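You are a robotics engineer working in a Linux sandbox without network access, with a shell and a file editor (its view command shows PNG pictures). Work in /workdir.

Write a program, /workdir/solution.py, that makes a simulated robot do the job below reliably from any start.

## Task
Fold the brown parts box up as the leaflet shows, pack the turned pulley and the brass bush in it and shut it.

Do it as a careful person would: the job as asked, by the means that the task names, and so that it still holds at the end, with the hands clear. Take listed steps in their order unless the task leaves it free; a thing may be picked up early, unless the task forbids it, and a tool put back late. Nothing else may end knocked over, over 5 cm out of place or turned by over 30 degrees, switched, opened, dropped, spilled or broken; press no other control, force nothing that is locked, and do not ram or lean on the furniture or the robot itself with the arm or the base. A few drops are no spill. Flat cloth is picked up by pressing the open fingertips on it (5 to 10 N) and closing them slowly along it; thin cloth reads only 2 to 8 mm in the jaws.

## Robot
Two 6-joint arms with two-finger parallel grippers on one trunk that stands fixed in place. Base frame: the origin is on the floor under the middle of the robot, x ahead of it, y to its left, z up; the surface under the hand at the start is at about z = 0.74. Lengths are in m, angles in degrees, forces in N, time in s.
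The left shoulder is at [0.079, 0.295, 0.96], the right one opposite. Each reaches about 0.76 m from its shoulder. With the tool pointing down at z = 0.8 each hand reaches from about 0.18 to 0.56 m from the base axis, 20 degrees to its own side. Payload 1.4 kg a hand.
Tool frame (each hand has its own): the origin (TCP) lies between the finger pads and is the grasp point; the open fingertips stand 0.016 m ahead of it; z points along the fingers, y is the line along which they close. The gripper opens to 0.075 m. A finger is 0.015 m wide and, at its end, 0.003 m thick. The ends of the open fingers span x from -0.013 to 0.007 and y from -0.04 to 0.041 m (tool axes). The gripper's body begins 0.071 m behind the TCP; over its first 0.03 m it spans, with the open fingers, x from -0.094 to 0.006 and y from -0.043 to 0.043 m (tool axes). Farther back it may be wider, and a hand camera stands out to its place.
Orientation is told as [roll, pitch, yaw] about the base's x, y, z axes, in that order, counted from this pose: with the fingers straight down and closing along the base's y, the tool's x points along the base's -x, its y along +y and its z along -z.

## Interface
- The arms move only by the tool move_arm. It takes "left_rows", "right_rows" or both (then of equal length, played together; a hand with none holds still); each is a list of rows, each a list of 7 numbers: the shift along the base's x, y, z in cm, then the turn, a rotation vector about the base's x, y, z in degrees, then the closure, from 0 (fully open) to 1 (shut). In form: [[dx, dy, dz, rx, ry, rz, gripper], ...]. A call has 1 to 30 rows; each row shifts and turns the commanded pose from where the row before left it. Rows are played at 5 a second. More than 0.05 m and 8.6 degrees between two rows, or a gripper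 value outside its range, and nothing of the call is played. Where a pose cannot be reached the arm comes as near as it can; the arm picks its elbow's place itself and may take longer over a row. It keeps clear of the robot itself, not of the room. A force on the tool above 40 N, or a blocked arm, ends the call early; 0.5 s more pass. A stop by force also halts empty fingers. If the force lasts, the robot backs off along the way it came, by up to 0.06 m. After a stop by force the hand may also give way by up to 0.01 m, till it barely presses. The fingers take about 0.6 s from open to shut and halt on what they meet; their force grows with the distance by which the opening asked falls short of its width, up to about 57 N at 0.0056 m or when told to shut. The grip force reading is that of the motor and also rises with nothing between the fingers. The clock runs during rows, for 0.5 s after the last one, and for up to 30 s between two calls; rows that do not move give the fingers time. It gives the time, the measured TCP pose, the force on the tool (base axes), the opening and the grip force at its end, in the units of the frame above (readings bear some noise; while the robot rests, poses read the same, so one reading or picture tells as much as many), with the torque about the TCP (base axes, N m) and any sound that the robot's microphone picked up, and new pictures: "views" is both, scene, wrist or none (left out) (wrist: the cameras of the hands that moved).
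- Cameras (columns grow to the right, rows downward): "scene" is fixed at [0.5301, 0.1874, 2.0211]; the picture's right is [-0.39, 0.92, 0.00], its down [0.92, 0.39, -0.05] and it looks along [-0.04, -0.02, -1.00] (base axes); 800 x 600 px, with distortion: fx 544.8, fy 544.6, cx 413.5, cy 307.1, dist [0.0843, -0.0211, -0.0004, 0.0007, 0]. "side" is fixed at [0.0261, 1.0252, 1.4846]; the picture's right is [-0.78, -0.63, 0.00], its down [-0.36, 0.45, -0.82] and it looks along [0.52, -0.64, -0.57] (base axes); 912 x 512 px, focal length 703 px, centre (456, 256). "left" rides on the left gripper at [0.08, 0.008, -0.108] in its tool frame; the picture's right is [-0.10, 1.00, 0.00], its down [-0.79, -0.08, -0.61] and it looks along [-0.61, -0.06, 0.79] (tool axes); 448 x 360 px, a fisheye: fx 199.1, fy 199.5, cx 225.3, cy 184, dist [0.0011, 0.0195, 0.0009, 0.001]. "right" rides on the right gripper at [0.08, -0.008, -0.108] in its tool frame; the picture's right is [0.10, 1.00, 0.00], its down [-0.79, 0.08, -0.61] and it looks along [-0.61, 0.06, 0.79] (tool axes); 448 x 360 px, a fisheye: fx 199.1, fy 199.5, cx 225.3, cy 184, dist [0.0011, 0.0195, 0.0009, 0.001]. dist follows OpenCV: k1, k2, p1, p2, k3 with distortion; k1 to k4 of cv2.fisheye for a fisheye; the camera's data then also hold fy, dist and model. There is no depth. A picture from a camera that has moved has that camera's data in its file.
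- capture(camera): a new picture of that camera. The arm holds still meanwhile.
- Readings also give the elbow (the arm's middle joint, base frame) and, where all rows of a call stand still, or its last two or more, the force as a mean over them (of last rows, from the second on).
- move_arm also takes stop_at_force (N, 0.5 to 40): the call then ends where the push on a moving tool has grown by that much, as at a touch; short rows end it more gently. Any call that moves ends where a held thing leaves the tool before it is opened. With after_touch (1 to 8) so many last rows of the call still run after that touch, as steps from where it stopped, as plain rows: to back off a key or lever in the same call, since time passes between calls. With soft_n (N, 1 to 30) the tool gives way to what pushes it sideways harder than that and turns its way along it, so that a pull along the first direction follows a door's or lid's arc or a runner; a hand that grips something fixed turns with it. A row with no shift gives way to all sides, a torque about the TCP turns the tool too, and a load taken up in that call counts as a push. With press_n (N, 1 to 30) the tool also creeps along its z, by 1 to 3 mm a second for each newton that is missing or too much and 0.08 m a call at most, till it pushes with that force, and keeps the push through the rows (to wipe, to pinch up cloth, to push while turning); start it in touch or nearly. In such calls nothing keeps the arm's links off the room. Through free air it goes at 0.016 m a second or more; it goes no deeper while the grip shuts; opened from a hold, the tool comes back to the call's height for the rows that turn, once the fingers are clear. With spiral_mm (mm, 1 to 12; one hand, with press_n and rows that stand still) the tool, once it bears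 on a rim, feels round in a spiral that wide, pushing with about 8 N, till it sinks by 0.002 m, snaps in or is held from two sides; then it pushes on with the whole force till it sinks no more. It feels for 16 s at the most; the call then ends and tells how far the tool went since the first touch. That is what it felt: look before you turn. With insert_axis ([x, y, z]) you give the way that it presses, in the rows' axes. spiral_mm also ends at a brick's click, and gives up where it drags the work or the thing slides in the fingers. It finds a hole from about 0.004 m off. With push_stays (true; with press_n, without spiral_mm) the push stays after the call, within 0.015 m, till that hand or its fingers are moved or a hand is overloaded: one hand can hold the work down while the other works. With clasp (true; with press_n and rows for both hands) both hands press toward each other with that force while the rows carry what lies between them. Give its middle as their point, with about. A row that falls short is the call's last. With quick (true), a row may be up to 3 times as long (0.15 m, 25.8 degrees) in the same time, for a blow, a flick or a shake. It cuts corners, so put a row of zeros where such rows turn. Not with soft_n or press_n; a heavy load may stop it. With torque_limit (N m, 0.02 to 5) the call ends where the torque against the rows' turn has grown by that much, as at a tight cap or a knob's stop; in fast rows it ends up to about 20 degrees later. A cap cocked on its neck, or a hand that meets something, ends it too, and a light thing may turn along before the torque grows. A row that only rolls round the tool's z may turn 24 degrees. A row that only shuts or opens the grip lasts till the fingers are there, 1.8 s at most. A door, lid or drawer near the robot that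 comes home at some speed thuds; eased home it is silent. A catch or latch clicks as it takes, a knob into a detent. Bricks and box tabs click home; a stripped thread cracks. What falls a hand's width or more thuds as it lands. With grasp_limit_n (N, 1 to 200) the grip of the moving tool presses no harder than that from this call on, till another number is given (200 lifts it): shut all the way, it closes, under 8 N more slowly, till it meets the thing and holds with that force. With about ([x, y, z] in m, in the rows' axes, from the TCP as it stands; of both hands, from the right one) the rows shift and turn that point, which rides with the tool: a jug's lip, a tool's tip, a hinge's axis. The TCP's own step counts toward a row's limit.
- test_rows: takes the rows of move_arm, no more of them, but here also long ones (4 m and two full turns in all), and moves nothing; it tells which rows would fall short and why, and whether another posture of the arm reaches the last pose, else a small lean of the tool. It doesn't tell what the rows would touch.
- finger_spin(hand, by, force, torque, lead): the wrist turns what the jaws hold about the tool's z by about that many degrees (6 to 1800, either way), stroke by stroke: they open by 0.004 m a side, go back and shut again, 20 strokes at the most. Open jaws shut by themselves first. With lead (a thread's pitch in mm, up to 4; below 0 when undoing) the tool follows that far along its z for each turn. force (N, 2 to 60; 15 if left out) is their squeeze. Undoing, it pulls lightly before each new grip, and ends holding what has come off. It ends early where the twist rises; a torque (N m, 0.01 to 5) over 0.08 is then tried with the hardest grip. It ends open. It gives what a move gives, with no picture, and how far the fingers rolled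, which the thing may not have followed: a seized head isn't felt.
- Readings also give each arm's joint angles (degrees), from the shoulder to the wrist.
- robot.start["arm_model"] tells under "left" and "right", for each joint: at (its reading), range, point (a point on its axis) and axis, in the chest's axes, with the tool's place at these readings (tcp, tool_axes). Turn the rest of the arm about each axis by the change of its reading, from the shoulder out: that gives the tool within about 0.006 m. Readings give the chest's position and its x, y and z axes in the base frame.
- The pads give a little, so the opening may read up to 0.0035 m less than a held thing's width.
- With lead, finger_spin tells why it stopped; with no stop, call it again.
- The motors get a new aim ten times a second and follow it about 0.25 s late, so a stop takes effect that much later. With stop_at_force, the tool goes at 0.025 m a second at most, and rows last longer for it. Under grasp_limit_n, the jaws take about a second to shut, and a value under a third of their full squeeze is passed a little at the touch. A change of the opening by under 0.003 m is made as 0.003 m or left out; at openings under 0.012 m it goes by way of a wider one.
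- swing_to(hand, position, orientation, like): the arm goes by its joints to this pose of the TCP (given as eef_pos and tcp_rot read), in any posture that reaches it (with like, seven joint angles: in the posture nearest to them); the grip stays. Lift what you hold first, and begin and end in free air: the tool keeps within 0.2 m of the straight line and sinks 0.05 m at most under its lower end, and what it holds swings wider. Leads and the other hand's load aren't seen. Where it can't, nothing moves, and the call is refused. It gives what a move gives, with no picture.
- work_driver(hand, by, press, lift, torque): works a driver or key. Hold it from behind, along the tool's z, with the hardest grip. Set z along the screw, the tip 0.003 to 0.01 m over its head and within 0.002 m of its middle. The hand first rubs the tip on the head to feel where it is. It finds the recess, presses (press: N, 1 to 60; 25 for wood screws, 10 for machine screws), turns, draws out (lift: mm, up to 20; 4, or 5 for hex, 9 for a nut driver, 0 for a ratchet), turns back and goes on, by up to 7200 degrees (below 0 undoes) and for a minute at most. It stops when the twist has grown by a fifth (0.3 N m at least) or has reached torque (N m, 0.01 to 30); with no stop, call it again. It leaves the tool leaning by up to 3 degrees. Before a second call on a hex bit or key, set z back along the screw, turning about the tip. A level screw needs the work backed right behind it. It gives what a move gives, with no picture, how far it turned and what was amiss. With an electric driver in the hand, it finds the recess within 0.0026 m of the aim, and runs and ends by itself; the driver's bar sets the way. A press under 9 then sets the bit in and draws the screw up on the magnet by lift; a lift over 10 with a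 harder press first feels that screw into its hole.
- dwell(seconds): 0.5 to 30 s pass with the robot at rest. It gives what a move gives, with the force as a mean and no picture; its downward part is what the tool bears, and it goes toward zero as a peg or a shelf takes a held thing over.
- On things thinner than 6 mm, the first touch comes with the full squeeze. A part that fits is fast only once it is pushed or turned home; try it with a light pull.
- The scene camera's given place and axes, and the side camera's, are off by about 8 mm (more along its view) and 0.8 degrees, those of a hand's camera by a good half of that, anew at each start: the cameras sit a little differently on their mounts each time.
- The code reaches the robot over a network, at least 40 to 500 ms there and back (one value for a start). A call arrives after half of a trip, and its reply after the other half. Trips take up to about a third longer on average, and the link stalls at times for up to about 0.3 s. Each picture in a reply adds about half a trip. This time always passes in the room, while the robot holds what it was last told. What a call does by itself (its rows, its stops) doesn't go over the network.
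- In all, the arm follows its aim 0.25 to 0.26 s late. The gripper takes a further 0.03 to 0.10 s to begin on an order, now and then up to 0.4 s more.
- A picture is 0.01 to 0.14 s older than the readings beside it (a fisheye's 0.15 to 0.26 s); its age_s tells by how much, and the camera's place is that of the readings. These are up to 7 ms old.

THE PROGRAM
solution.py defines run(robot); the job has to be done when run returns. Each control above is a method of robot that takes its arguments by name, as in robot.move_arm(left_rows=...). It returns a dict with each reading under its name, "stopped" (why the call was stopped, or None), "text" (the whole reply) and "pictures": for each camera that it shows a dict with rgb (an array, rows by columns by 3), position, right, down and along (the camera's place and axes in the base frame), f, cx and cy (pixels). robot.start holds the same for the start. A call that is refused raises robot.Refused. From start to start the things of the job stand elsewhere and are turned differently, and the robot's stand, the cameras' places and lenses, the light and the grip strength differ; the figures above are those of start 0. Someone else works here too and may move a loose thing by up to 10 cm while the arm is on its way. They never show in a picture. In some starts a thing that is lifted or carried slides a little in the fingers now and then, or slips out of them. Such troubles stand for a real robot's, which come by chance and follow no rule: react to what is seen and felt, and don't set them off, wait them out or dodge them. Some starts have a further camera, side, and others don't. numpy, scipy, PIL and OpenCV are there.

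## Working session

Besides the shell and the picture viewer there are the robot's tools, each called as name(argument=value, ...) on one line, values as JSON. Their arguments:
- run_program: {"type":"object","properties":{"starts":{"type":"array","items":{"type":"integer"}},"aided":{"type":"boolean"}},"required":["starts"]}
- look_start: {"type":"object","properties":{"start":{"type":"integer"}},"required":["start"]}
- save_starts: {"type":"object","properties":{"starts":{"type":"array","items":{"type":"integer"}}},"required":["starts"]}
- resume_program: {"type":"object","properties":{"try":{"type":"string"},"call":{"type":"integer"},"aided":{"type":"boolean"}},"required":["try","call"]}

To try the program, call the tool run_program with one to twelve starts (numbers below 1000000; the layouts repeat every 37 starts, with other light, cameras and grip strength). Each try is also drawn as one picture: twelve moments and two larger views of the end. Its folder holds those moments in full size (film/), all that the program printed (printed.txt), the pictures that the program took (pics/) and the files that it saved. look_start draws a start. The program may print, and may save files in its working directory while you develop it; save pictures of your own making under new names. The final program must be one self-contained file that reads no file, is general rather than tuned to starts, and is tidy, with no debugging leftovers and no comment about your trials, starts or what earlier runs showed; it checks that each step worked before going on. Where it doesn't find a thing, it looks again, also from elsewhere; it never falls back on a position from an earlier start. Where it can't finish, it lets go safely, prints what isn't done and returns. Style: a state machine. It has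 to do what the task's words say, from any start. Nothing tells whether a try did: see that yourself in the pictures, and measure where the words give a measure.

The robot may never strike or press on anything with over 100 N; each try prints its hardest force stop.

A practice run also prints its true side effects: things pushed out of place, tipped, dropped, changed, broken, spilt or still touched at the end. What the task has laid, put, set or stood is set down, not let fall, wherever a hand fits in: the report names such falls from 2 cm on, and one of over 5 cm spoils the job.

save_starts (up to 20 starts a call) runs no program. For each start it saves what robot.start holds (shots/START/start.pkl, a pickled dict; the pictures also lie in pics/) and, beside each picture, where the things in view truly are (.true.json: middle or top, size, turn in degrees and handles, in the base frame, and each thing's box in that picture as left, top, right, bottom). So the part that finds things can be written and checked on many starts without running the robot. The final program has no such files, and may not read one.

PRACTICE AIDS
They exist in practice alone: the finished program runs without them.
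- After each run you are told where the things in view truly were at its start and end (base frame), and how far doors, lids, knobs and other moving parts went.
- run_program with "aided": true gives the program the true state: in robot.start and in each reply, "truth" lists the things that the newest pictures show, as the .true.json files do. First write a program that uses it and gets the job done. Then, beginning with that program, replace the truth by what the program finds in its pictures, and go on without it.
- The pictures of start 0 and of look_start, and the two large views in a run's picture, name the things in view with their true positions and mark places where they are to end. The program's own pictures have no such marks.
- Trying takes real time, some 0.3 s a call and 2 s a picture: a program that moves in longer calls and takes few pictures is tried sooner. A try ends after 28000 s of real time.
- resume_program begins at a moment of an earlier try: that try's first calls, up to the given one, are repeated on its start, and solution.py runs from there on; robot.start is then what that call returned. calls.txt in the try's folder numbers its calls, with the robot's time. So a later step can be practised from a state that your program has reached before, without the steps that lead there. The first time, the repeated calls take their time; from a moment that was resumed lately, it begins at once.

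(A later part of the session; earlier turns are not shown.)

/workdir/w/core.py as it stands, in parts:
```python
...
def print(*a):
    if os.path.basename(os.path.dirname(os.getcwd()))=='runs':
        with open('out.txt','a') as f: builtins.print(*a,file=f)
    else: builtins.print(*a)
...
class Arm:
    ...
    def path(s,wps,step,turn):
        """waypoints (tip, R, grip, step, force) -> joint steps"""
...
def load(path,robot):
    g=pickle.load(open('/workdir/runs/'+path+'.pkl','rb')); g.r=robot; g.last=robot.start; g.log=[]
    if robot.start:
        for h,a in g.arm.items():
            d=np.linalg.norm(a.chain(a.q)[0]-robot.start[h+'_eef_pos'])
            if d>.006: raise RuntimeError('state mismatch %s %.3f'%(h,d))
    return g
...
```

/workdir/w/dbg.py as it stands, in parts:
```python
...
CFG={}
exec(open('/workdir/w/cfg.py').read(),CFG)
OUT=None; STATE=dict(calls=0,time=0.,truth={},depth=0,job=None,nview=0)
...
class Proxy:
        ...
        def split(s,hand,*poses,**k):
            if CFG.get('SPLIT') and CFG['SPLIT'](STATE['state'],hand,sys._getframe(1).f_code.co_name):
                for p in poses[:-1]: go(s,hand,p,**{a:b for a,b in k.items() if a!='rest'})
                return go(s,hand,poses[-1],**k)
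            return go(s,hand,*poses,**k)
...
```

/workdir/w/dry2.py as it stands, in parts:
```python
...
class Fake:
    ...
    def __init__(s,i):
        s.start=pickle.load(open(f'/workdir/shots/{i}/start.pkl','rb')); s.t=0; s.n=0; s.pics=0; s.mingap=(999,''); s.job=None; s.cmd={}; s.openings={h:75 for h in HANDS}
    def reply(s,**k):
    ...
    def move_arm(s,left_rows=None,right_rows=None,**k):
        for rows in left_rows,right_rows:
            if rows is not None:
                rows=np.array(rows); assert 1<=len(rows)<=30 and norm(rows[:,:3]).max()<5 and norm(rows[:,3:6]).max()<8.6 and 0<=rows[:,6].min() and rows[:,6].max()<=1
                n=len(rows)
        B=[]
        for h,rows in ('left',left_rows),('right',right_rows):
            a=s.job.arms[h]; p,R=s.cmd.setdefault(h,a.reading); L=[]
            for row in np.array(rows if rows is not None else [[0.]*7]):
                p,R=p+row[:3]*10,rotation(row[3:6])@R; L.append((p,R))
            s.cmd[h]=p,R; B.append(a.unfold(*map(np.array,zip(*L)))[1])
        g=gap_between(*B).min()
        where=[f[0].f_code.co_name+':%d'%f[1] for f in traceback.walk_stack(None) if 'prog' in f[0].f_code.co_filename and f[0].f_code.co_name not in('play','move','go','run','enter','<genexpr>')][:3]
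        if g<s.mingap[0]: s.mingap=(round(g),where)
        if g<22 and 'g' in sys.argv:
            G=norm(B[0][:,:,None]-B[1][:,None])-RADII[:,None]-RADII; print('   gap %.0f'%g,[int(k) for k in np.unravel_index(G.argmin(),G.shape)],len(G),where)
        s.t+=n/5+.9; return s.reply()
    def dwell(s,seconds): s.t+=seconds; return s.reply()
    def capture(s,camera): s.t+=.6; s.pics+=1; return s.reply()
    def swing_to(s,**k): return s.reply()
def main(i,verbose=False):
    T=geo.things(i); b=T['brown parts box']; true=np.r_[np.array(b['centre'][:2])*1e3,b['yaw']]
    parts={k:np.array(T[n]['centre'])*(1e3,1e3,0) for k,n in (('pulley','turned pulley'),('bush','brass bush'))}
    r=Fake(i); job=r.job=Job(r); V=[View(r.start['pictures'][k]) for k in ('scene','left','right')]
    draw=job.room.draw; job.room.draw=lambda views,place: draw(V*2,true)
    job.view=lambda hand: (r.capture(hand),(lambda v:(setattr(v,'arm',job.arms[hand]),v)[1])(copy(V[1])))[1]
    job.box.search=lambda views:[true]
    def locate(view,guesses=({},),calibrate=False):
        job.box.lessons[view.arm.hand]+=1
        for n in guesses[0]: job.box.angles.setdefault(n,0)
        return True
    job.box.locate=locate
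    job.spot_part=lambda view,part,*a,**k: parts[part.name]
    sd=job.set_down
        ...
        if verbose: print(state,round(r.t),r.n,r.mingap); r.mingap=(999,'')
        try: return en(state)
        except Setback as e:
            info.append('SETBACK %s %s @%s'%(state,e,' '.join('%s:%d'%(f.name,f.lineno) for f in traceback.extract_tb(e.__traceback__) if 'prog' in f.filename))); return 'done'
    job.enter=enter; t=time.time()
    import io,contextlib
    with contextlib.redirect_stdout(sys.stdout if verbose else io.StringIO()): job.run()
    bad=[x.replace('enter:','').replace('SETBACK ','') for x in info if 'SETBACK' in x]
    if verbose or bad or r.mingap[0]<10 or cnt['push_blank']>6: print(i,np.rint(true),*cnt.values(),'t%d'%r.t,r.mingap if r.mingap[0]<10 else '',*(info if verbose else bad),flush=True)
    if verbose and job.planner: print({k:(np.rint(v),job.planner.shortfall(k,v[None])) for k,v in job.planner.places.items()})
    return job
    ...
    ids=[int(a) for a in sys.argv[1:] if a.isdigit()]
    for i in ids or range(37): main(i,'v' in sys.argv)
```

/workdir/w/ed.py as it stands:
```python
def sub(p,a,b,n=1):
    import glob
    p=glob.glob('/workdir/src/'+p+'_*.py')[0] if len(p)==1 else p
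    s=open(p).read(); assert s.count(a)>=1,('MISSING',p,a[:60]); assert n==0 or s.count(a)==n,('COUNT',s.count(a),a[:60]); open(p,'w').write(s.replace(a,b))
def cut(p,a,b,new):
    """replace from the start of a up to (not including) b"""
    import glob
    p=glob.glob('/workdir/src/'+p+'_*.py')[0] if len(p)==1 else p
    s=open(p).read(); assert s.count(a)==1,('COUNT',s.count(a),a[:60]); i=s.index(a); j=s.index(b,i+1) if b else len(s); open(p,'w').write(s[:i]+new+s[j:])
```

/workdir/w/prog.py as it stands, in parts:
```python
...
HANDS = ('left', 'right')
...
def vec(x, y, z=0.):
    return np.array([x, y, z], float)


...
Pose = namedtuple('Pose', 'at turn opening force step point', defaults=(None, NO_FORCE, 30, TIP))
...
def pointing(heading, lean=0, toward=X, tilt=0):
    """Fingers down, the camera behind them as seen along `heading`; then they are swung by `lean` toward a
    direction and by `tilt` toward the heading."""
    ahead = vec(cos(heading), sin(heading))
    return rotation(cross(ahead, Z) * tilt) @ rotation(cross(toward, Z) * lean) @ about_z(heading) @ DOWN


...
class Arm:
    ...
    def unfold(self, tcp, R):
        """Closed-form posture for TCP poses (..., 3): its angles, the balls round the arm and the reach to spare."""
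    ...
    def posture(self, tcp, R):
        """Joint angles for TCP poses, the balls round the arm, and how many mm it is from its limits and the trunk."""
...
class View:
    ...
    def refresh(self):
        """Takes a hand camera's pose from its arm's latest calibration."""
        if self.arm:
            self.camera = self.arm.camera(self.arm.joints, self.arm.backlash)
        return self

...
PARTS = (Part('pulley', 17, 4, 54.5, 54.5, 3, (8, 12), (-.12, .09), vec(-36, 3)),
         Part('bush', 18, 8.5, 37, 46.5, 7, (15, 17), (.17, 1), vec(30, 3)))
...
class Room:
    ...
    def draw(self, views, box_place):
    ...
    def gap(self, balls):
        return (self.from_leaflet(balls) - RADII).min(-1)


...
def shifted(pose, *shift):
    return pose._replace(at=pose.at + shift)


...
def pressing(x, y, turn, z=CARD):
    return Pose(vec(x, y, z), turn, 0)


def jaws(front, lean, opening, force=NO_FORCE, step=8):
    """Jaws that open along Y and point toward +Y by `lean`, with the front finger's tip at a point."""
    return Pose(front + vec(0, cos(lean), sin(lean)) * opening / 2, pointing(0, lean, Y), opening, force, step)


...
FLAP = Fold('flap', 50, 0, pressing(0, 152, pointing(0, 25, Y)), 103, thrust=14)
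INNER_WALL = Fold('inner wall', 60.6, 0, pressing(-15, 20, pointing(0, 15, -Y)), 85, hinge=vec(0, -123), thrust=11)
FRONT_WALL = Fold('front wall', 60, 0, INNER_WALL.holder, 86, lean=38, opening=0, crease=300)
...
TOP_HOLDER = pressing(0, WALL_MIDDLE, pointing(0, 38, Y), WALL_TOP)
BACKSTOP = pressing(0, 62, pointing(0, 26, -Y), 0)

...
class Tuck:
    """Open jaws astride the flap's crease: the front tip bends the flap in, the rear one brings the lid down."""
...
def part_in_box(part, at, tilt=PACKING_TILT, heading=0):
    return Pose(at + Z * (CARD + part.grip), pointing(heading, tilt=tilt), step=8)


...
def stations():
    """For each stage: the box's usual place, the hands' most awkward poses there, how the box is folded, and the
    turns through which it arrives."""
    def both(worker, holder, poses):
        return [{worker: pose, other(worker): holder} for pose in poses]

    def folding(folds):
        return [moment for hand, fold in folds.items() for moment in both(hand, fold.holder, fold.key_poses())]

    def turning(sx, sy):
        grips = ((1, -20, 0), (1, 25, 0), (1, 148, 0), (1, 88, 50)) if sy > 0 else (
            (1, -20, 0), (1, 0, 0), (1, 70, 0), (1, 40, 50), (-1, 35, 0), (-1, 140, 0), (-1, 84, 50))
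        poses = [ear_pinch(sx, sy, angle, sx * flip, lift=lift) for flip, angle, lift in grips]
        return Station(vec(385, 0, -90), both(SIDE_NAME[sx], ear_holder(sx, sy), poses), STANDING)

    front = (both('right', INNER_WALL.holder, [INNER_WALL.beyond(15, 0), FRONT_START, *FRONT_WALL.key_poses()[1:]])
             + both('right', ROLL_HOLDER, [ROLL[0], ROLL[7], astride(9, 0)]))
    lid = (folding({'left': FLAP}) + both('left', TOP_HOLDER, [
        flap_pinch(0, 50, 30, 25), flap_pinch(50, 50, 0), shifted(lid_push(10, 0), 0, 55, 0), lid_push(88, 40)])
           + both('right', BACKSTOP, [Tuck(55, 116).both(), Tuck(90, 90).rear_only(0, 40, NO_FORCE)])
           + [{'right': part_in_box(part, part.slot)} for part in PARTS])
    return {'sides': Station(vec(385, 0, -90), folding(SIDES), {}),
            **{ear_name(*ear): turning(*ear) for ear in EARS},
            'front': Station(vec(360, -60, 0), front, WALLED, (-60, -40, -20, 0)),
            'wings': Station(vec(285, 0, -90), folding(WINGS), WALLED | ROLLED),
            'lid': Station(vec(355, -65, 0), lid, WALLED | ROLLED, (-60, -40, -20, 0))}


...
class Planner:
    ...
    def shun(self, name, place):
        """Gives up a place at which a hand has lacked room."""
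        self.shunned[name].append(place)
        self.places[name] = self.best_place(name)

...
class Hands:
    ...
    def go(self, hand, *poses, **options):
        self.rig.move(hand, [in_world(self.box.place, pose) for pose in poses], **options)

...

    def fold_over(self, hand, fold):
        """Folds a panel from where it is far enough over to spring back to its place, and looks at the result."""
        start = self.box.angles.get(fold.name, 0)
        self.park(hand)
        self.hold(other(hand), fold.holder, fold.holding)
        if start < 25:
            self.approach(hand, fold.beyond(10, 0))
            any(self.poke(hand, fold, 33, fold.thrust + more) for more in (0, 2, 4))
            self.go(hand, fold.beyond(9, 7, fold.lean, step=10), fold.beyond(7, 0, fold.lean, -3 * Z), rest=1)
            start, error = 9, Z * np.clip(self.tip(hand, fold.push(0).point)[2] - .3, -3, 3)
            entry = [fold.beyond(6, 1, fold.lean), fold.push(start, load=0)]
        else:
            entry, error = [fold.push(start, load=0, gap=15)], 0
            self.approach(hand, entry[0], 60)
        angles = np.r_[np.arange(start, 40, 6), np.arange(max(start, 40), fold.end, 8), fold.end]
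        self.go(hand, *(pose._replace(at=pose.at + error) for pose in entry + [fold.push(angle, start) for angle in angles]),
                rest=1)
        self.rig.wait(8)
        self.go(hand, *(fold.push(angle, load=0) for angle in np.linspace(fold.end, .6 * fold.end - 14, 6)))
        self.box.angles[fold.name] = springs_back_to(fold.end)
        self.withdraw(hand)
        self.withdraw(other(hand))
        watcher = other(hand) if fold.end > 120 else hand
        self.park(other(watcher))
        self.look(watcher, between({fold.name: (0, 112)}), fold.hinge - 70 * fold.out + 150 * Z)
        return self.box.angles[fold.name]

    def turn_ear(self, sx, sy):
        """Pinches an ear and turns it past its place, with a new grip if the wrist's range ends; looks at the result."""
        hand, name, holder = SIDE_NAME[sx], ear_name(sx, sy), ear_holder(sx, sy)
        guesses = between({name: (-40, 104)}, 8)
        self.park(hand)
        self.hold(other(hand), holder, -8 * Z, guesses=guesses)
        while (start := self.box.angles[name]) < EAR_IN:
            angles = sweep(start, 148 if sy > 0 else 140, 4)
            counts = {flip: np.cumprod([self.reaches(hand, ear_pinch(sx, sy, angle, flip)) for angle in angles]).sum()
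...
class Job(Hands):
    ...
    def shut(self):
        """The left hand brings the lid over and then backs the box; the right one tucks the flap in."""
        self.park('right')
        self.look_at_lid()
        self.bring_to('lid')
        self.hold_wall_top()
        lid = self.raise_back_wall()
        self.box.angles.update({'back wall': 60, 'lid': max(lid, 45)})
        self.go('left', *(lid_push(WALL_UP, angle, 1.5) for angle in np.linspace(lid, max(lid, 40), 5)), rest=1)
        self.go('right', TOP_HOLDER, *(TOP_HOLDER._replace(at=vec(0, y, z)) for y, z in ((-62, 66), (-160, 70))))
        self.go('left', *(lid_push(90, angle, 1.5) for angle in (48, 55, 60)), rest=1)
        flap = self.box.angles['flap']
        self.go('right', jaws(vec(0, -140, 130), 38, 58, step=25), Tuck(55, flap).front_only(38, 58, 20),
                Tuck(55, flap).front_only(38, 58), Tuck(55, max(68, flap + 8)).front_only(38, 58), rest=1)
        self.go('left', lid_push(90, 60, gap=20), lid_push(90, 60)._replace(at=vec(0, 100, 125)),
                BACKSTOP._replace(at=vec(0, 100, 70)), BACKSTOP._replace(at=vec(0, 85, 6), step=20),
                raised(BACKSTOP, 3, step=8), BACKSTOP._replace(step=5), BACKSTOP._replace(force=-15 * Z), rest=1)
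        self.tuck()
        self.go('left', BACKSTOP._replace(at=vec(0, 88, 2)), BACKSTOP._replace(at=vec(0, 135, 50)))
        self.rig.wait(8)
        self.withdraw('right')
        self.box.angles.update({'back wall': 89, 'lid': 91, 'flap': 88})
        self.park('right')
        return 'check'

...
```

resume_program(try="091_start11", call=475, aided=true)

```text
start 11: the program ran to its end; ended at 1263 s after 87 calls; force stops 0; side effects: none; picture: runs/093_start11/film.png
truly, at the start (base frame, m): brown parts box middle [0.454, 0.127, 0.741], turned -170.0 degrees; turned pulley middle [0.592, -0.205, 0.748], turned 77.0 degrees; brown parts box inside top [0.454, 0.126, 0.743], turned -170.0 degrees; brass bush middle [0.383, -0.175, 0.749], turned -36.0 degrees; brown parts box right side middle [0.335, 0.106, 0.741], turned to -0.0 degrees (shut 90.0, open 0.0); brown parts box right front ear middle [0.32, 0.193, 0.741], turned to -0.0 degrees (shut 90.0, open 0.0); brown parts box right back ear middle [0.351, 0.02, 0.741], turned to 0.0 degrees (shut 90.0, open 0.0); brown parts box front wall middle [0.438, 0.217, 0.741], turned to -0.0 degrees (shut 90.0, open 0.0); brown parts box back wall middle [0.47, 0.038, 0.741], turned to -0.0 degrees (shut 90.0, open 0.0); brown parts box wall top middle [0.433, 0.249, 0.741], turned to -0.0 degrees (shut 90.0, open 0.0); brown parts box right lid wing middle [0.379, -0.068, 0.741], turned to 0.0 degrees (shut 90.0, open 0.0); brown parts box inner wall middle [0.427, 0.28, 0.741], turned to -0.0 degrees (shut 90.0, open 0.0); brown parts box lid flap middle [0.499, -0.126, 0.741], turned to -0.0 degrees (shut 90.0, open 0.0); brown parts box lid middle [0.485, -0.046, 0.741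], turned to -0.0 degrees (shut 90.0, open 0.0); brown parts box left side middle [0.573, 0.148, 0.741], turned to -0.0 degrees (shut 90.0, open 0.0); brown parts box left front ear middle [0.558, 0.235, 0.741], turned to -0.0 degrees (shut 90.0, open 0.0)
truly, at the end (base frame, m): brown parts box middle [0.361, -0.057, 0.741], turned 0.0 degrees; turned pulley middle [0.59, -0.274, 0.748], turned 119.0 degrees; brown parts box inside top [0.361, -0.056, 0.743], turned 0.0 degrees; brass bush middle [0.338, -0.354, 0.749], turned -87.0 degrees; brown parts box left lid wing middle [0.278, 0.079, 0.829], turned to 101.3 degrees (shut 90.0, open 0.0); brown parts box lid flap middle [0.36, 0.128, 0.879], turned to 47.5 degrees (shut 90.0, open 0.0); brown parts box left back ear middle [0.298, 0.002, 0.771], turned to 87.8 degrees (shut 90.0, open 0.0); brown parts box lid middle [0.36, 0.092, 0.813], turned to 17.2 degrees (shut 90.0, open 0.0); brown parts box left side middle [0.269, -0.058, 0.771], turned to 89.6 degrees (shut 90.0, open 0.0); brown parts box back wall middle [0.361, 0.029, 0.756], turned to 30.4 degrees (shut 90.0, open 0.0); brown parts box wall top middle [0.361, -0.116, 0.8], turned to 80.7 degrees (shut 90.0, open 0.0); brown parts box right lid wing middle [0.443, 0.079, 0.829], turned to 101.3 degrees (shut 90.0, open 0.0); brown parts box inner wall middle [0.361, -0.112, 0.772], turned to 98.5 degrees (shut 90.0, open 0.0); brown parts box right back ear middle [0.423, 0.002, 0.771], turned to 87.8 degrees (shut 90.0, open 0.0); brown parts box front wall middle [0.361, -0.119, 0.771], turned to 89.6 degrees (shut 90.0, open 0.0); brown parts box right side middle [0.453, -0.057, 0.771], turned to 88.9 degrees (shut 90.0, open 0.0)
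truly, parts that move: brown parts box right side turns from 90 (shut) to 0 (open) degrees: -0 at the start, -0 to 90.3 on the way, 88.9 at the end; brown parts box right front ear turns from 90 (shut) to 0 (open) degrees: -0 at the start, -0 to -0 on the way, -0 at the end; brown parts box right back ear turns from 90 (shut) to 0 (open) degrees: 0 at the start, 0 to 87.8 on the way, 87.8 at the end; brown parts box front wall turns from 90 (shut) to 0 (open) degrees: -0 at the start, -0 to 90.5 on the way, 89.6 at the end; brown parts box back wall turns from 90 (shut) to 0 (open) degrees: -0 at the start, -0.1 to 66.2 on the way, 30.4 at the end; brown parts box wall top turns from 90 (shut) to 0 (open) degrees: -0 at the start, -0 to 80.7 on the way, 80.7 at the end; brown parts box right lid wing turns from 90 (shut) to 0 (open) degrees: 0 at the start, 0 to 101.4 on the way, 101.3 at the end; brown parts box inner wall turns from 90 (shut) to 0 (open) degrees: -0 at the start, -0 to 98.8 on the way, 98.5 at the end
The box is folded, packed and shut.
```

```bash
cd /workdir; W=200 w/oo 75
```

```text
== runs/093_start11

475 ===== back_wall
479 go r [0.0 -57.5 61.0] miss [-3.9 -0.7 -3.0] op 0.0 /38 F [0.4 -3.7 22.6] > [361.0 -63.0 0.5] ls90 rs90 lfe90 lbe87 rbe78 fw90 wt80 iw99 lw101 rw101
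483 go l [15.0 284.2 62.5] miss [-2.5 1.0 -1.3] op 30.0 /0 F [0.9 0.2 0.6] > fl51
485 go l [22.0 252.2 24.8] miss [-4.3 3.7 -0.4] op 30.0 /0 F [1.1 -0.4 0.5] > 
487 go l [22.0 252.2 24.8] miss [-1.7 1.4 1.0] op 2.1 /50 F [-0.4 1.9 4.9] > fl49
489 go l [22.0 245.3 57.5] miss [-2.1 0.8 -1.0] op 2.1 /50 F [-0.2 -0.7 -2.5] > l4
491 go l [22.0 232.8 88.6] miss [0.5 2.1 -4.0] op 2.1 /50 F [-1.4 -0.5 -1.6] > [362.0 -62.0 -0.0] tilt1 l9
493 go l [22.0 222.7 106.0] miss [-0.0 3.1 -5.0] op 2.1 /50 F [1.3 0.6 -2.1] > tilt1 l11 fl50
495 go l [22.0 204.4 130.0] miss [-0.6 4.7 -4.8] op 2.1 /50 F [-1.0 2.0 -1.7] > [361.0 -61.0 0.2] tilt2 rs89 rbe79 l15
497 go l [22.0 185.1 148.6] miss [-0.4 6.0 -4.3] op 2.1 /51 F [-1.2 1.5 -2.4] > tilt3 l22 fl48
499 go l [22.0 166.3 162.6] miss [0.1 5.6 -3.0] op 2.1 /50 F [-2.8 1.5 -1.6] > [362.0 -60.0 0.0] tilt3 rbe80 l30 fl45
501 go l [22.0 151.8 171.1] miss [-0.2 6.9 -3.2] op 2.1 /50 F [-2.4 2.2 -2.2] > tilt4 l34
503 go l [22.0 136.7 178.3] miss [-0.2 6.3 -1.6] op 2.1 /50 F [-2.5 2.8 -2.0] > tilt4 rbe82 l38 fl43
506 go l [22.0 136.7 178.3] miss [-0.9 7.2 -0.7] op 2.1 /50 F [-2.5 2.8 -1.2] > tilt5 
508 go l [22.0 151.8 171.1] miss [0.1 6.0 -2.2] op 2.1 /50 F [1.0 -1.7 0.8] > [362.0 -58.0 -0.3] tilt3 l33 fl45
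510 go l [22.0 166.3 162.6] miss [-0.0 6.0 -2.6] op 2.1 /50 F [1.1 -0.3 -0.5] > tilt2 l30
512 go l [22.0 185.1 148.6] miss [0.3 4.7 -2.3] op 2.1 /50 F [1.5 -1.0 -0.2] > tilt2 l26 fl46
514 go l [22.0 204.4 130.0] miss [-0.2 3.8 -2.4] op 2.1 /50 F [1.2 0.0 -0.9] > l23
516 go l [22.0 222.7 106.0] miss [-0.9 4.3 -3.2] op 2.1 /51 F [1.5 -0.5 -0.8] > l19 fl47
518 go l [22.0 222.7 106.0] miss [0.1 2.5 -2.7] op 30.2 /0 F [1.8 -0.9 -0.9] > l17
520 go l [15.0 234.9 154.0] miss [0.1 2.7 -2.8] op 30.2 /0 F [-0.2 -0.4 -1.1] > 
521 raise_back_wall
523 go l [0.0 273.4 6.3] miss [-2.4 3.3 -1.5] op 0.0 /37 F [-0.3 1.3 1.1] > 
525 go l [0.0 218.4 6.3] miss [-1.6 2.4 -2.6] op 0.0 /38 F [1.7 -0.5 -1.4] > bw10
527 go l [0.0 212.3 34.5] miss [1.0 0.8 -2.9] op 0.0 /38 F [-0.9 0.6 -1.3] > bw12 l18
529 go l [0.0 202.8 58.8] miss [0.1 1.4 -3.9] op 0.0 /38 F [0.1 -0.2 -1.2] > bw14 l21
531 go l [0.0 189.8 81.4] miss [-0.6 1.4 -4.6] op 0.0 /38 F [-0.2 0.4 -1.1] > bw20 l25
533 go l [0.0 173.5 101.8] miss [-1.4 1.2 -4.4] op 0.0 /38 F [0.5 1.1 -2.1] > bw25 l30
535 go l [0.0 154.6 119.2] miss [-1.3 4.0 -7.0] op 0.0 /38 F [0.2 0.7 -1.7] > tilt1 bw28 l34
537 go l [0.0 135.6 132.0] miss [-1.9 4.4 -5.9] op 0.0 /38 F [-0.3 0.9 -1.8] > tilt1 bw36 l36
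539 go l [0.0 114.9 141.7] miss [-2.0 5.6 -6.2] op 0.0 /37 F [1.0 2.3 -1.1] > tilt1 bw45
541 go l [0.0 92.9 148.2] miss [-1.8 5.2 -3.3] op 0.0 /37 F [-1.5 1.3 -0.1] > [361.0 -57.0 -0.0] tilt1 bw55
543 go l [0.0 70.2 151.3] miss [-1.3 4.1 -1.8] op 0.0 /38 F [-1.3 2.2 -0.2] > tilt1 bw64 > raise_back_wall tilt1 
547 go l [0.0 91.0 148.6] miss [0.2 4.4 -3.6] op 0.0 /38 F [1.5 -0.4 -0.9] > bw61 l28
549 go l [0.0 116.1 141.3] miss [-0.3 4.1 -4.2] op 0.0 /38 F [2.5 -0.3 -0.4] > bw53 l26
551 go l [0.0 139.5 129.7] miss [-0.4 3.0 -3.4] op 0.0 /38 F [1.5 0.6 0.6] > bw46 l22
553 go l [0.0 161.2 113.7] miss [-0.0 3.3 -1.9] op 0.0 /38 F [0.9 0.4 1.5] > bw38 l20
555 go l [0.0 189.6 85.7] miss [-1.4 2.2 -2.1] op 0.0 /37 F [0.9 -0.9 1.5] > bw32 l18
561 locate v3 l OK m142 c0.00 s0.00 [352.1 -59.4 -1.4] mv [-1.0 6.0 -1.2] err [-8.9 -2.4 -1.6] | bw30 l17 | T bw30 l17
561 ===== pack > stop rbe88 bw30 p[590.0 -274.0 8.0] b[338.0 -354.0 9.0]
562 END setbacks {} real 90 s cpu 12 s

14:17
```

```bash
cd /workdir; for d in runs/091_start{11,24,29,32,34} runs/089_start{13,31} runs/087_start{1,2,5,9}; do echo -n "$d: "; grep -E "TRUE" $d/out.txt | awk '{s=""; for(i=1;i<=NF;i++) if($i~/^[lr]be/) s=s" "$i; if(s!="") printf "%s%s |",$4,s}' | sed 's/fold_over/fo/g; s/turn_ear/te/g; s/raise_back_wall/rbw/g'| cut -c1-260; echo;  grep -E "TRUE raise_back_wall" $d/out.txt | head -2| cut -c13-100; done
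```

```text
runs/091_start11: fo lbe-13 |fo rbe-14 |te rbe88 |te lbe88 |poke rbe81 |seat_tabs rbe78 |set_down rbe81 |tuck rbe82 |

 TRUE raise_back_wall [361.0 -59.0 0.0] tilt8 bw22 l83 fl48
 TRUE raise_back_wall   l82 fl51
runs/091_start24: fo lbe-13 |fo rbe-15 |te rbe88 |te lbe88 |seat_tabs rbe86 |set_down rbe88 |tuck lbe90 rbe90 |

 TRUE raise_back_wall [359.0 -73.0 -1.4]  wt82 iw97 bw81 l8
 TRUE raise_back_wall   bw82 l6
runs/091_start29: fo lbe-16 |fo rbe-18 |te rbe87 |te lbe88 |poke rbe85 |seat_tabs rbe81 |

runs/091_start32: fo lbe-14 |fo rbe-14 |te rbe88 |te lbe88 |tuck lbe90 rbe90 |

 TRUE raise_back_wall [350.0 -63.0 -0.5]  bw84 l7 fl53
 TRUE raise_back_wall   bw84 l5
runs/091_start34: fo lbe-14 |fo rbe-16 |te rbe88 |te lbe88 |poke rbe85 |setback rbe83 |

runs/089_start13: fo lbe-13 |fo rbe-18 |te rbe88 |te lbe88 |tuck lbe90 rbe90 |

 TRUE raise_back_wall [352.0 -65.0 -1.4] tilt1 bw81 l8
 TRUE raise_back_wall   bw82 l5
runs/089_start31: fo lbe-15 |fo rbe-14 |te rbe88 |te lbe88 |tuck lbe90 rbe90 |

 TRUE raise_back_wall [345.0 -57.0 0.8]  bw82 l8
 TRUE raise_back_wall   bw82 l5 fl50
runs/087_start1: fo lbe-13 |fo rbe-18 |te rbe88 |te lbe88 |poke rbe84 |seat_tabs rbe81 |set_down rbe88 |tuck lbe90 rbe90 |

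 TRUE raise_back_wall [345.0 -63.0 -0.5] tilt3 bw68 l27 fl51
 TRUE raise_back_wall   bw72 l23
runs/087_start2: fo lbe-14 |fo rbe-13 |te rbe88 |te lbe88 |poke rbe84 |seat_tabs rbe82 |set_down rbe88 |tuck lbe90 rbe90 |

 TRUE raise_back_wall [361.0 -59.0 1.4] tilt1 lfe91 bw81 l10 fl52
 TRUE raise_back_wall   bw81 l8
runs/087_start5: fo lbe-13 |fo rbe-15 |te rbe88 |te lbe87 |poke rbe86 |seat_tabs rbe83 |set_down rbe88 |tuck lbe90 rbe90 |

 TRUE raise_back_wall [346.0 -69.0 -0.9]  lfe90 bw82 l8 fl50
 TRUE raise_back_wall   bw83 l5
runs/087_start9: fo lbe-15 |fo rbe-17 |te rbe87 |te lbe87 |poke rbe84 |seat_tabs rbe81 |set_down rbe87 |tuck lbe90 rbe90 |

 TRUE raise_back_wall [352.0 -60.0 -0.5]  rs89 bw80 l13 fl50
 TRUE raise_back_wall   bw80 l10
```

```bash
cd /workdir; grep "=====" runs/091_start11/out.txt | head -12 | tr '\n' ' '; python3 - <<'E'
import sys; sys.path.insert(0,'/workdir/w')
from ed import *
sub('f',"pressing(-15, 20, pointing(0, 15, -Y))","pressing(-19, 12, pointing(0, 15, -Y))")
E
C=$(grep "===== front_wall" runs/091_start11/out.txt | awk '{print $1}'); cat > w/cfg.py <<E
TRACE='poke seat_tabs'.split()
PEEK='poke seat_tabs'.split()
CAM='scene'
MAXSET=1
GO=['front_wall']; PEEKGO=['front_wall']
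STOP='wings'
RESUME='/workdir/runs/091_start11/s_$C.pkl'
E
./build; echo $C
```

```text
   0    0.0 ===== survey   11   18.1 ===== calibrate   29   71.9 ===== clear   66  137.1 ===== place  125  283.3 ===== sides  179  417.2 ===== ears  297  727.4 ===== front_wall  333  830.6 ===== roll  375  900.7 ===== wings  439 1059.9 ===== flap  475 1149.8 ===== back_wall  499 1218.9 ===== pack 297
```

resume_program(try="091_start11", call=297, aided=true)

```text
start 11: the program ran to its end; ended at 953 s after 116 calls; force stops 0; side effects: none; picture: runs/094_start11/film.png
truly, at the start (base frame, m): brown parts box middle [0.454, 0.127, 0.741], turned -170.0 degrees; turned pulley middle [0.592, -0.205, 0.748], turned 77.0 degrees; brown parts box inside top [0.454, 0.126, 0.743], turned -170.0 degrees; brass bush middle [0.383, -0.175, 0.749], turned -36.0 degrees; brown parts box right side middle [0.335, 0.106, 0.741], turned to -0.0 degrees (shut 90.0, open 0.0); brown parts box right front ear middle [0.32, 0.193, 0.741], turned to -0.0 degrees (shut 90.0, open 0.0); brown parts box right back ear middle [0.351, 0.02, 0.741], turned to 0.0 degrees (shut 90.0, open 0.0); brown parts box front wall middle [0.438, 0.217, 0.741], turned to -0.0 degrees (shut 90.0, open 0.0); brown parts box back wall middle [0.47, 0.038, 0.741], turned to -0.0 degrees (shut 90.0, open 0.0); brown parts box wall top middle [0.433, 0.249, 0.741], turned to -0.0 degrees (shut 90.0, open 0.0); brown parts box right lid wing middle [0.379, -0.068, 0.741], turned to 0.0 degrees (shut 90.0, open 0.0); brown parts box inner wall middle [0.427, 0.28, 0.741], turned to -0.0 degrees (shut 90.0, open 0.0); brown parts box lid flap middle [0.499, -0.126, 0.741], turned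 to -0.0 degrees (shut 90.0, open 0.0); brown parts box lid middle [0.485, -0.046, 0.741], turned to -0.0 degrees (shut 90.0, open 0.0); brown parts box left side middle [0.573, 0.148, 0.741], turned to -0.0 degrees (shut 90.0, open 0.0); brown parts box left front ear middle [0.558, 0.235, 0.741], turned to -0.0 degrees (shut 90.0, open 0.0)
truly, at the end (base frame, m): brown parts box middle [0.364, -0.057, 0.742], turned 0.0 degrees; turned pulley middle [0.59, -0.274, 0.748], turned 119.0 degrees; brown parts box inside top [0.364, -0.055, 0.743], turned 0.0 degrees; brass bush middle [0.338, -0.354, 0.749], turned -87.0 degrees; brown parts box wall top middle [0.364, -0.115, 0.8], turned to 80.0 degrees (shut 90.0, open 0.0); brown parts box left front ear middle [0.303, -0.116, 0.77], turned to 89.6 degrees (shut 90.0, open 0.0); brown parts box front wall middle [0.364, -0.119, 0.771], turned to 89.6 degrees (shut 90.0, open 0.0); brown parts box inner wall middle [0.364, -0.112, 0.772], turned to 99.2 degrees (shut 90.0, open 0.0); brown parts box left side middle [0.273, -0.057, 0.771], turned to 90.4 degrees (shut 90.0, open 0.0); brown parts box right front ear middle [0.426, -0.115, 0.77], turned to 89.6 degrees (shut 90.0, open 0.0); brown parts box left back ear middle [0.302, 0.002, 0.77], turned to 87.6 degrees (shut 90.0, open 0.0); brown parts box right side middle [0.456, -0.057, 0.771], turned to 90.3 degrees (shut 90.0, open 0.0); brown parts box right back ear middle [0.426, 0.003, 0.77], turned to 87.5 degrees (shut 90.0, open 0.0); brown parts box back wall middle [0.364, 0.034, 0.742], turned to -0.0 degrees (shut 90.0, open 0.0); brown parts box lid flap middle [0.364, 0.2, 0.742], turned to -0.0 degrees (shut 90.0, open 0.0); brown parts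 box left lid wing middle [0.256, 0.122, 0.742], turned to 0.4 degrees (shut 90.0, open 0.0)
truly, parts that move: brown parts box right side turns from 90 (shut) to 0 (open) degrees: -0 at the start, -0 to 147.5 on the way, 90.3 at the end; brown parts box right front ear turns from 90 (shut) to 0 (open) degrees: -0 at the start, -29.8 to 140 on the way, 89.6 at the end; brown parts box right back ear turns from 90 (shut) to 0 (open) degrees: 0 at the start, -29.7 to 147.9 on the way, 87.5 at the end; brown parts box front wall turns from 90 (shut) to 0 (open) degrees: -0 at the start, -1.2 to 90 on the way, 89.6 at the end; brown parts box back wall turns from 90 (shut) to 0 (open) degrees: -0 at the start, -1.4 to 1.5 on the way, -0 at the end; brown parts box wall top turns from 90 (shut) to 0 (open) degrees: -0 at the start, -0 to 97.8 on the way, 80 at the end; brown parts box right lid wing turns from 90 (shut) to 0 (open) degrees: 0 at the start, 0 to 0.3 on the way, 0.3 at the end; brown parts box inner wall turns from 90 (shut) to 0 (open) degrees: -0 at the start, -0 to 109.7 on the way, 99.2 at the end
The box is folded, packed and shut.
```

```bash
cd /workdir; W=200 w/oo 75; awk '$1>=297 && $1<=375' runs/091_start11/out.txt | grep -E "TRUE|locate" | cut -c1-170
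```

```text
== runs/094_start11

297 ===== front_wall
301 go r [91.5 0.0 38.0] miss [1.7 -2.0 -0.3] op 40.0 /0 F [-0.6 -0.3 0.1] > [397.0 5.0 -90.2] ls88 rs88 lfe83 rfe83 lbe88 rbe88 wt1
303 go r [91.5 0.0 38.0] miss [0.0 0.9 -1.2] op 2.1 /50 F [0.5 -0.4 4.6] > rs89
306 go r [91.5 0.0 38.0] miss [1.4 0.4 -2.0] op 25.1 /0 F [0.8 0.9 0.7] > [364.0 -57.0 -0.1] 
314 go l [-19.0 12.0 3.0] miss [-2.6 4.8 -4.5] op 0.0 /38 F [-0.3 3.0 26.3] > rs88
317 poke right inner wall 85 11 4
318 go r [0.0 -183.6 0.0] miss [1.4 5.2 -0.1] op 38.7 /4 F [-2.2 -9.4 8.1] > 
320 go r [0.0 -169.8 42.9] miss [1.5 -1.6 -7.4] op 38.7 /4 F [0.7 -6.9 -0.3] > fw8 wt10 iw10
322 go r [0.0 -147.4 60.4] miss [1.3 -11.4 -6.7] op 38.7 /3 F [-2.4 -7.2 3.0] > fw10 wt25 iw14
324 go r [0.0 -128.8 66.0] miss [1.3 2.5 -7.5] op 38.4 /2 F [-1.2 -4.7 4.6] > fw-0 wt72 iw13
327 go r [0.0 -208.6 42.3] miss [0.5 -1.3 -2.5] op 38.0 /0 F [1.5 -0.5 0.0] > wt39 iw1 > poke 
331 locate v5 r OK m106 c0.01 s0.00 [357.7 -59.0 -0.8] mv [-0.4 0.8 -0.2] err [-6.3 -2.0 -0.7] | wt34 iw4 | T wt39
333 go r [0.0 -186.5 12.0] miss [0.2 -2.6 -2.9] op 0.0 /38 F [0.5 -0.4 0.8] > 
335 go r [0.0 -116.0 44.0] miss [0.2 0.4 -1.4] op 0.0 /38 F [-0.7 -3.2 -1.7] > fw31 wt52 iw3
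338 go r [0.0 -136.5 2.0] miss [1.2 0.9 -0.0] op 0.0 /38 F [0.7 -0.5 1.9] > fw15 wt41 iw1
340 go r [0.0 -67.7 44.0] miss [1.0 1.5 -2.2] op 0.0 /39 F [-0.4 -3.4 -2.8] > ls85 rs85 lfe89 rfe89 fw87
343 go r [0.0 -151.5 45.0] miss [3.4 -1.3 -1.8] op 0.0 /38 F [0.1 0.2 -0.4] > lfe83 rfe83 fw50
346 locate v6 r OK m86 c0.01 s0.00 [357.2 -59.7 -0.6] mv [-0.5 -0.6 0.2] err [-6.8 -2.7 -0.6] | fw47 wt48 | T fw50 wt41
347 ===== roll
361 STOPPED stopped in row 1 (right hand): the held thing left the tool; the commanded pose is now the measured one
366 seat_tabs
371 STOPPED stopped in row 3 (right hand): the held thing left the tool; the commanded pose is now the measured one > seat_tabs ls91 rs90 lfe90 rfe90 fw90 wt77 iw102
388 seat_tabs
404 TEXT heard: click, click > seat_tabs wt80 iw99
412 locate v8 r OK m126 c0.01 s0.00 [357.4 -60.0 -0.3] mv [1.4 1.4 0.2] err [-6.6 -3.0 -0.3] | fw89 wt82 iw98 | T fw90 wt80 iw99
412 ===== wings > stop 
413 END setbacks {} real 143 s cpu 16 s

14:26
 300  732.6  locate v69 r OK  m158 c0.01 s0.00 [391.0 -1.2 -90.8] mv [0.4 -4.9 -0.4] err [-6.0 -6.2 -0.6]
 307  748.6  locate v70 r OK  m128 c0.00 s0.00 [358.2 -61.1 -0.7] mv [-1.8 -1.1 -0.7] err [-7.8 -3.1 -0.3]
 310  756.9 locate v71 l OK  m173 c0.01 s0.00 [357.9 -61.0 -0.8] mv [-0.3 0.1 -0.1] err [-8.1 -3.0 -0.5]
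 313  764.7 locate v72 r OK  m148 c0.01 s0.00 [360.0 -61.1 -0.9] mv [2.1 -0.1 -0.1] err [-6.0 -3.1 -0.5]
 320  784.9  TRUE poke [366.0 -58.0 -0.4]  rbe81 wt39 iw1
 322  787.6 locate v73 r OK  m111 c0.00 s0.00 [359.7 -60.9 -1.1] mv [-0.3 0.2 -0.2] err [-6.3 -2.9 -0.7] | wt41 iw-2 | T wt39
 332  826.2 locate v74 r OK  m95 c0.00 s0.00 [358.9 -60.3 -1.0] mv [-0.8 0.6 0.1] err [-7.1 -2.3 -0.7] | fw49 wt42 iw2 | T fw49 wt40
 335  832.4 locate v75 l OK  m173 c0.00 s0.00 [357.6 -62.8 -1.0] mv [-1.3 -2.5 -0.0] err [-8.4 -4.8 -0.6]
 370  890.4  TRUE seat_tabs   ls90 rs90 lfe90 rfe90 rbe78 fw90 wt80 iw99
 375  900.7 locate v76 r OK  m120 c0.00 s0.00 [359.6 -60.9 -0.5] mv [2.0 1.9 0.5] err [-6.4 -2.9 -0.3] | fw89 wt82 iw98 | T fw90 wt80 iw99
```

```bash
cd /workdir
cat > /tmp/e1.py <<'E'
import sys; sys.path.insert(0,'/workdir/w')
from ed import *
sub('f','''BACKSTOP =''','''TOP_LEFT = TOP_HOLDER._replace(at=vec(0, -160, 70))
BEFORE_TUCK = Pose(vec(0, -117, 148), TOP_HOLDER.turn, 58, step=25)
BACKSTOP =''')
sub('j',"self.go('right', TOP_HOLDER, *(TOP_HOLDER._replace(at=vec(0, y, z)) for y, z in ((-62, 66), (-160, 70))))",
 "self.go('right', TOP_HOLDER, shifted(TOP_HOLDER, 0, -4, 5), OFF_THE_TOP)")
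sub('f','TOP_LEFT =','OFF_THE_TOP =')
sub('j',"self.go('right', jaws(vec(0, -140, 130), 38, 58, step=25), Tuck(55, flap)","self.go('right', BEFORE_TUCK, Tuck(55, flap)")
sub('g',"+ [{'right': part_in_box(part, part.slot)} for part in PARTS])","+ [{'right': pose} for pose in (OFF_THE_TOP, BEFORE_TUCK, *(part_in_box(part, part.slot) for part in PARTS))])")
sub('w/dry2.py',"""            s.cmd[h]=p,R; B.append(a.unfold(*map(np.array,zip(*L)))[1])
""","""            s.cmd[h]=p,R; B.append(a.unfold(*map(np.array,zip(*L)))[1])
            if rows is not None:
                e,a.errors=a.errors,0*a.errors; m=a.posture(*map(np.array,zip(*L)))[2].min(); a.errors=e; lf=s.job.room.gap(B[-1]).min()
                for v,kind in (m,'body'),(lf-5,'leaflet'):
                    if v<-3:
                        w=' '.join([f[0].f_code.co_name+':%d'%f[1] for f in traceback.walk_stack(None) if 'prog' in f[0].f_code.co_filename and f[0].f_code.co_name not in('play','move','go','run','enter','<genexpr>','fly')][:2])
                        s.low[h[0],kind,w]=min(round(v),s.low.get((h[0],kind,w),0))
""")
sub('w/dry2.py',"s.cmd={};","s.cmd={}; s.low={};")
sub('w/dry2.py',"def main(i,verbose=False):\n","def main(i,verbose=False,real=None):\n")
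sub('w/dry2.py',"    job.view=lambda","""    if real:
        c=[l.split()[0] for l in open(real+'/out.txt') if '===== clear' in l][0]; old=pickle.load(open(real+'/s_%s.pkl'%c,'rb'))[0]
        old.room.draw([v.refresh() for v in old.views],old.box.place); job.room.inside,job.room.apart=old.room.inside,old.room.apart; job.room.draw=lambda *a:None; true=old.box.place
        for h in HANDS: job.arms[h].errors=old.arms[h].errors
    job.view=lambda""")
sub('w/dry2.py',"    if verbose or bad or","    if r.low: print(i,'LOW',*['%s %s %s %d;'%(*k,v) for k,v in r.low.items()],flush=True)\n    if verbose or bad or")
sub('w/dry2.py',"    for i in ids or range(37): main(i,'v' in sys.argv)","""    reals=[a.split('_') for a in sys.argv[1:] if '_' in a]
    for r_,s in reals: main(int(s)%37,'v' in sys.argv,'/workdir/runs/%03d_start%s'%(int(r_),s))
    for i in ids or (() if reals else range(37)): main(i,'v' in sys.argv)""")
E
python3 /tmp/e1.py; ./build; (python3 w/dry2.py 91_14 91_34 91_29 > /tmp/d1 2>&1 & python3 w/dry2.py 91_24 91_32 91_11 > /tmp/d2 2>&1; wait; cat /tmp/d1 /tmp/d2 | cut -c1-600)
```

```text
14 LOW l body turn_ear:1558 ears:1804 -4; l body turn_ear:1561 ears:1804 -4; l body back_wall:1935 -5; l body back_wall:1937 -5;
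14 [271. 245. -31.] 4 3 t1259 (9, ['shut:1985'])
29 [ 393.  -34. -108.] 1 4 t1280 (9, ['turn_ear:1558', 'ears:1804'])
32 LOW r body turn_ear:1556 ears:1804 -13; r body turn_ear:1564 ears:1804 -8;
11 LOW l body back_wall:1935 -5; l body back_wall:1937 -5;
```

```bash
cd /workdir; for l in 1556 1558 1561 1564 1935 1937 1985; do sed -n ${l}p w/prog.py; done; w/dryall 40
```

```text
            self.go(other(hand), holder._replace(force=-18 * Z))
            self.go(hand, *(ear_pinch(sx, sy, angle, flip) for angle in sweep(start, end, 7)), rest=1)
            self.go(hand, *(ear_pinch(sx, sy, angle, flip) for angle in sweep(end, rest, 7)),
            self.go(other(hand), holder)
            self.go('left', *lifts, rest=1)
            self.go('left', *lifts[:1:-1])
        self.go('left', lid_push(90, 60, gap=20), lid_push(90, 60)._replace(at=vec(0, 100, 125)),
1 LOW l body turn_ear:1558 ears:1804 -4; l body turn_ear:1561 ears:1804 -4;
2 LOW r body turn_ear:1558 ears:1804 -4; r body turn_ear:1561 ears:1804 -4;
3 LOW r body turn_ear:1558 ears:1804 -4; r body turn_ear:1561 ears:1804 -4;
5 LOW l body turn_ear:1558 ears:1804 -4; l body turn_ear:1561 ears:1804 -4;
6 LOW r body turn_ear:1558 ears:1804 -4; r body turn_ear:1561 ears:1804 -4;
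7 [ 441. 125. -125.] 1 4 t1253 (5, [turn_ear:1561, ears:1804])
9 LOW r body turn_ear:1558 ears:1804 -4; r body turn_ear:1561 ears:1804 -4;
11 LOW r body turn_ear:1558 ears:1804 -4; r body turn_ear:1561 ears:1804 -4;
14 LOW r body turn_ear:1558 ears:1804 -4; r body turn_ear:1561 ears:1804 -4;
17 LOW l body turn_ear:1556 ears:1804 -3;
18 LOW r body turn_ear:1558 ears:1804 -4; r body turn_ear:1561 ears:1804 -4;
19 LOW l body turn_ear:1558 ears:1804 -4; l body turn_ear:1561 ears:1804 -4;
26 LOW r body turn_ear:1558 ears:1804 -4; r body turn_ear:1561 ears:1804 -4;
28 LOW l body turn_ear:1558 ears:1804 -4; l body turn_ear:1561 ears:1804 -4;
29 LOW l leaflet turn_ear:1556 ears:1804 -12; l body turn_ear:1558 ears:1804 -3; l body turn_ear:1561 ears:1804 -3;
31 LOW l body turn_ear:1558 ears:1804 -4; l body turn_ear:1561 ears:1804 -4;
32 LOW r body turn_ear:1558 ears:1804 -3; r body turn_ear:1561 ears:1804 -3;
35 LOW r body turn_ear:1558 ears:1804 -4; r body turn_ear:1561 ears:1804 -4;
36 LOW r body turn_ear:1558 ears:1804 -3; r body turn_ear:1561 ears:1804 -3;
```

```bash
cd /workdir; cp w/cfg_full.py w/cfg.py; ./build; cp -r src /tmp/src_095; cat w/cfg.py
```

```text
TRACE='push_blank carry_box poke fold_over turn_ear pick set_down back_off raise_back_wall tuck seat_tabs'.split()
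PEEK='poke turn_ear fold_over raise_back_wall set_down seat_tabs tuck'.split()
CAM='scene'
MAXSET=3
```

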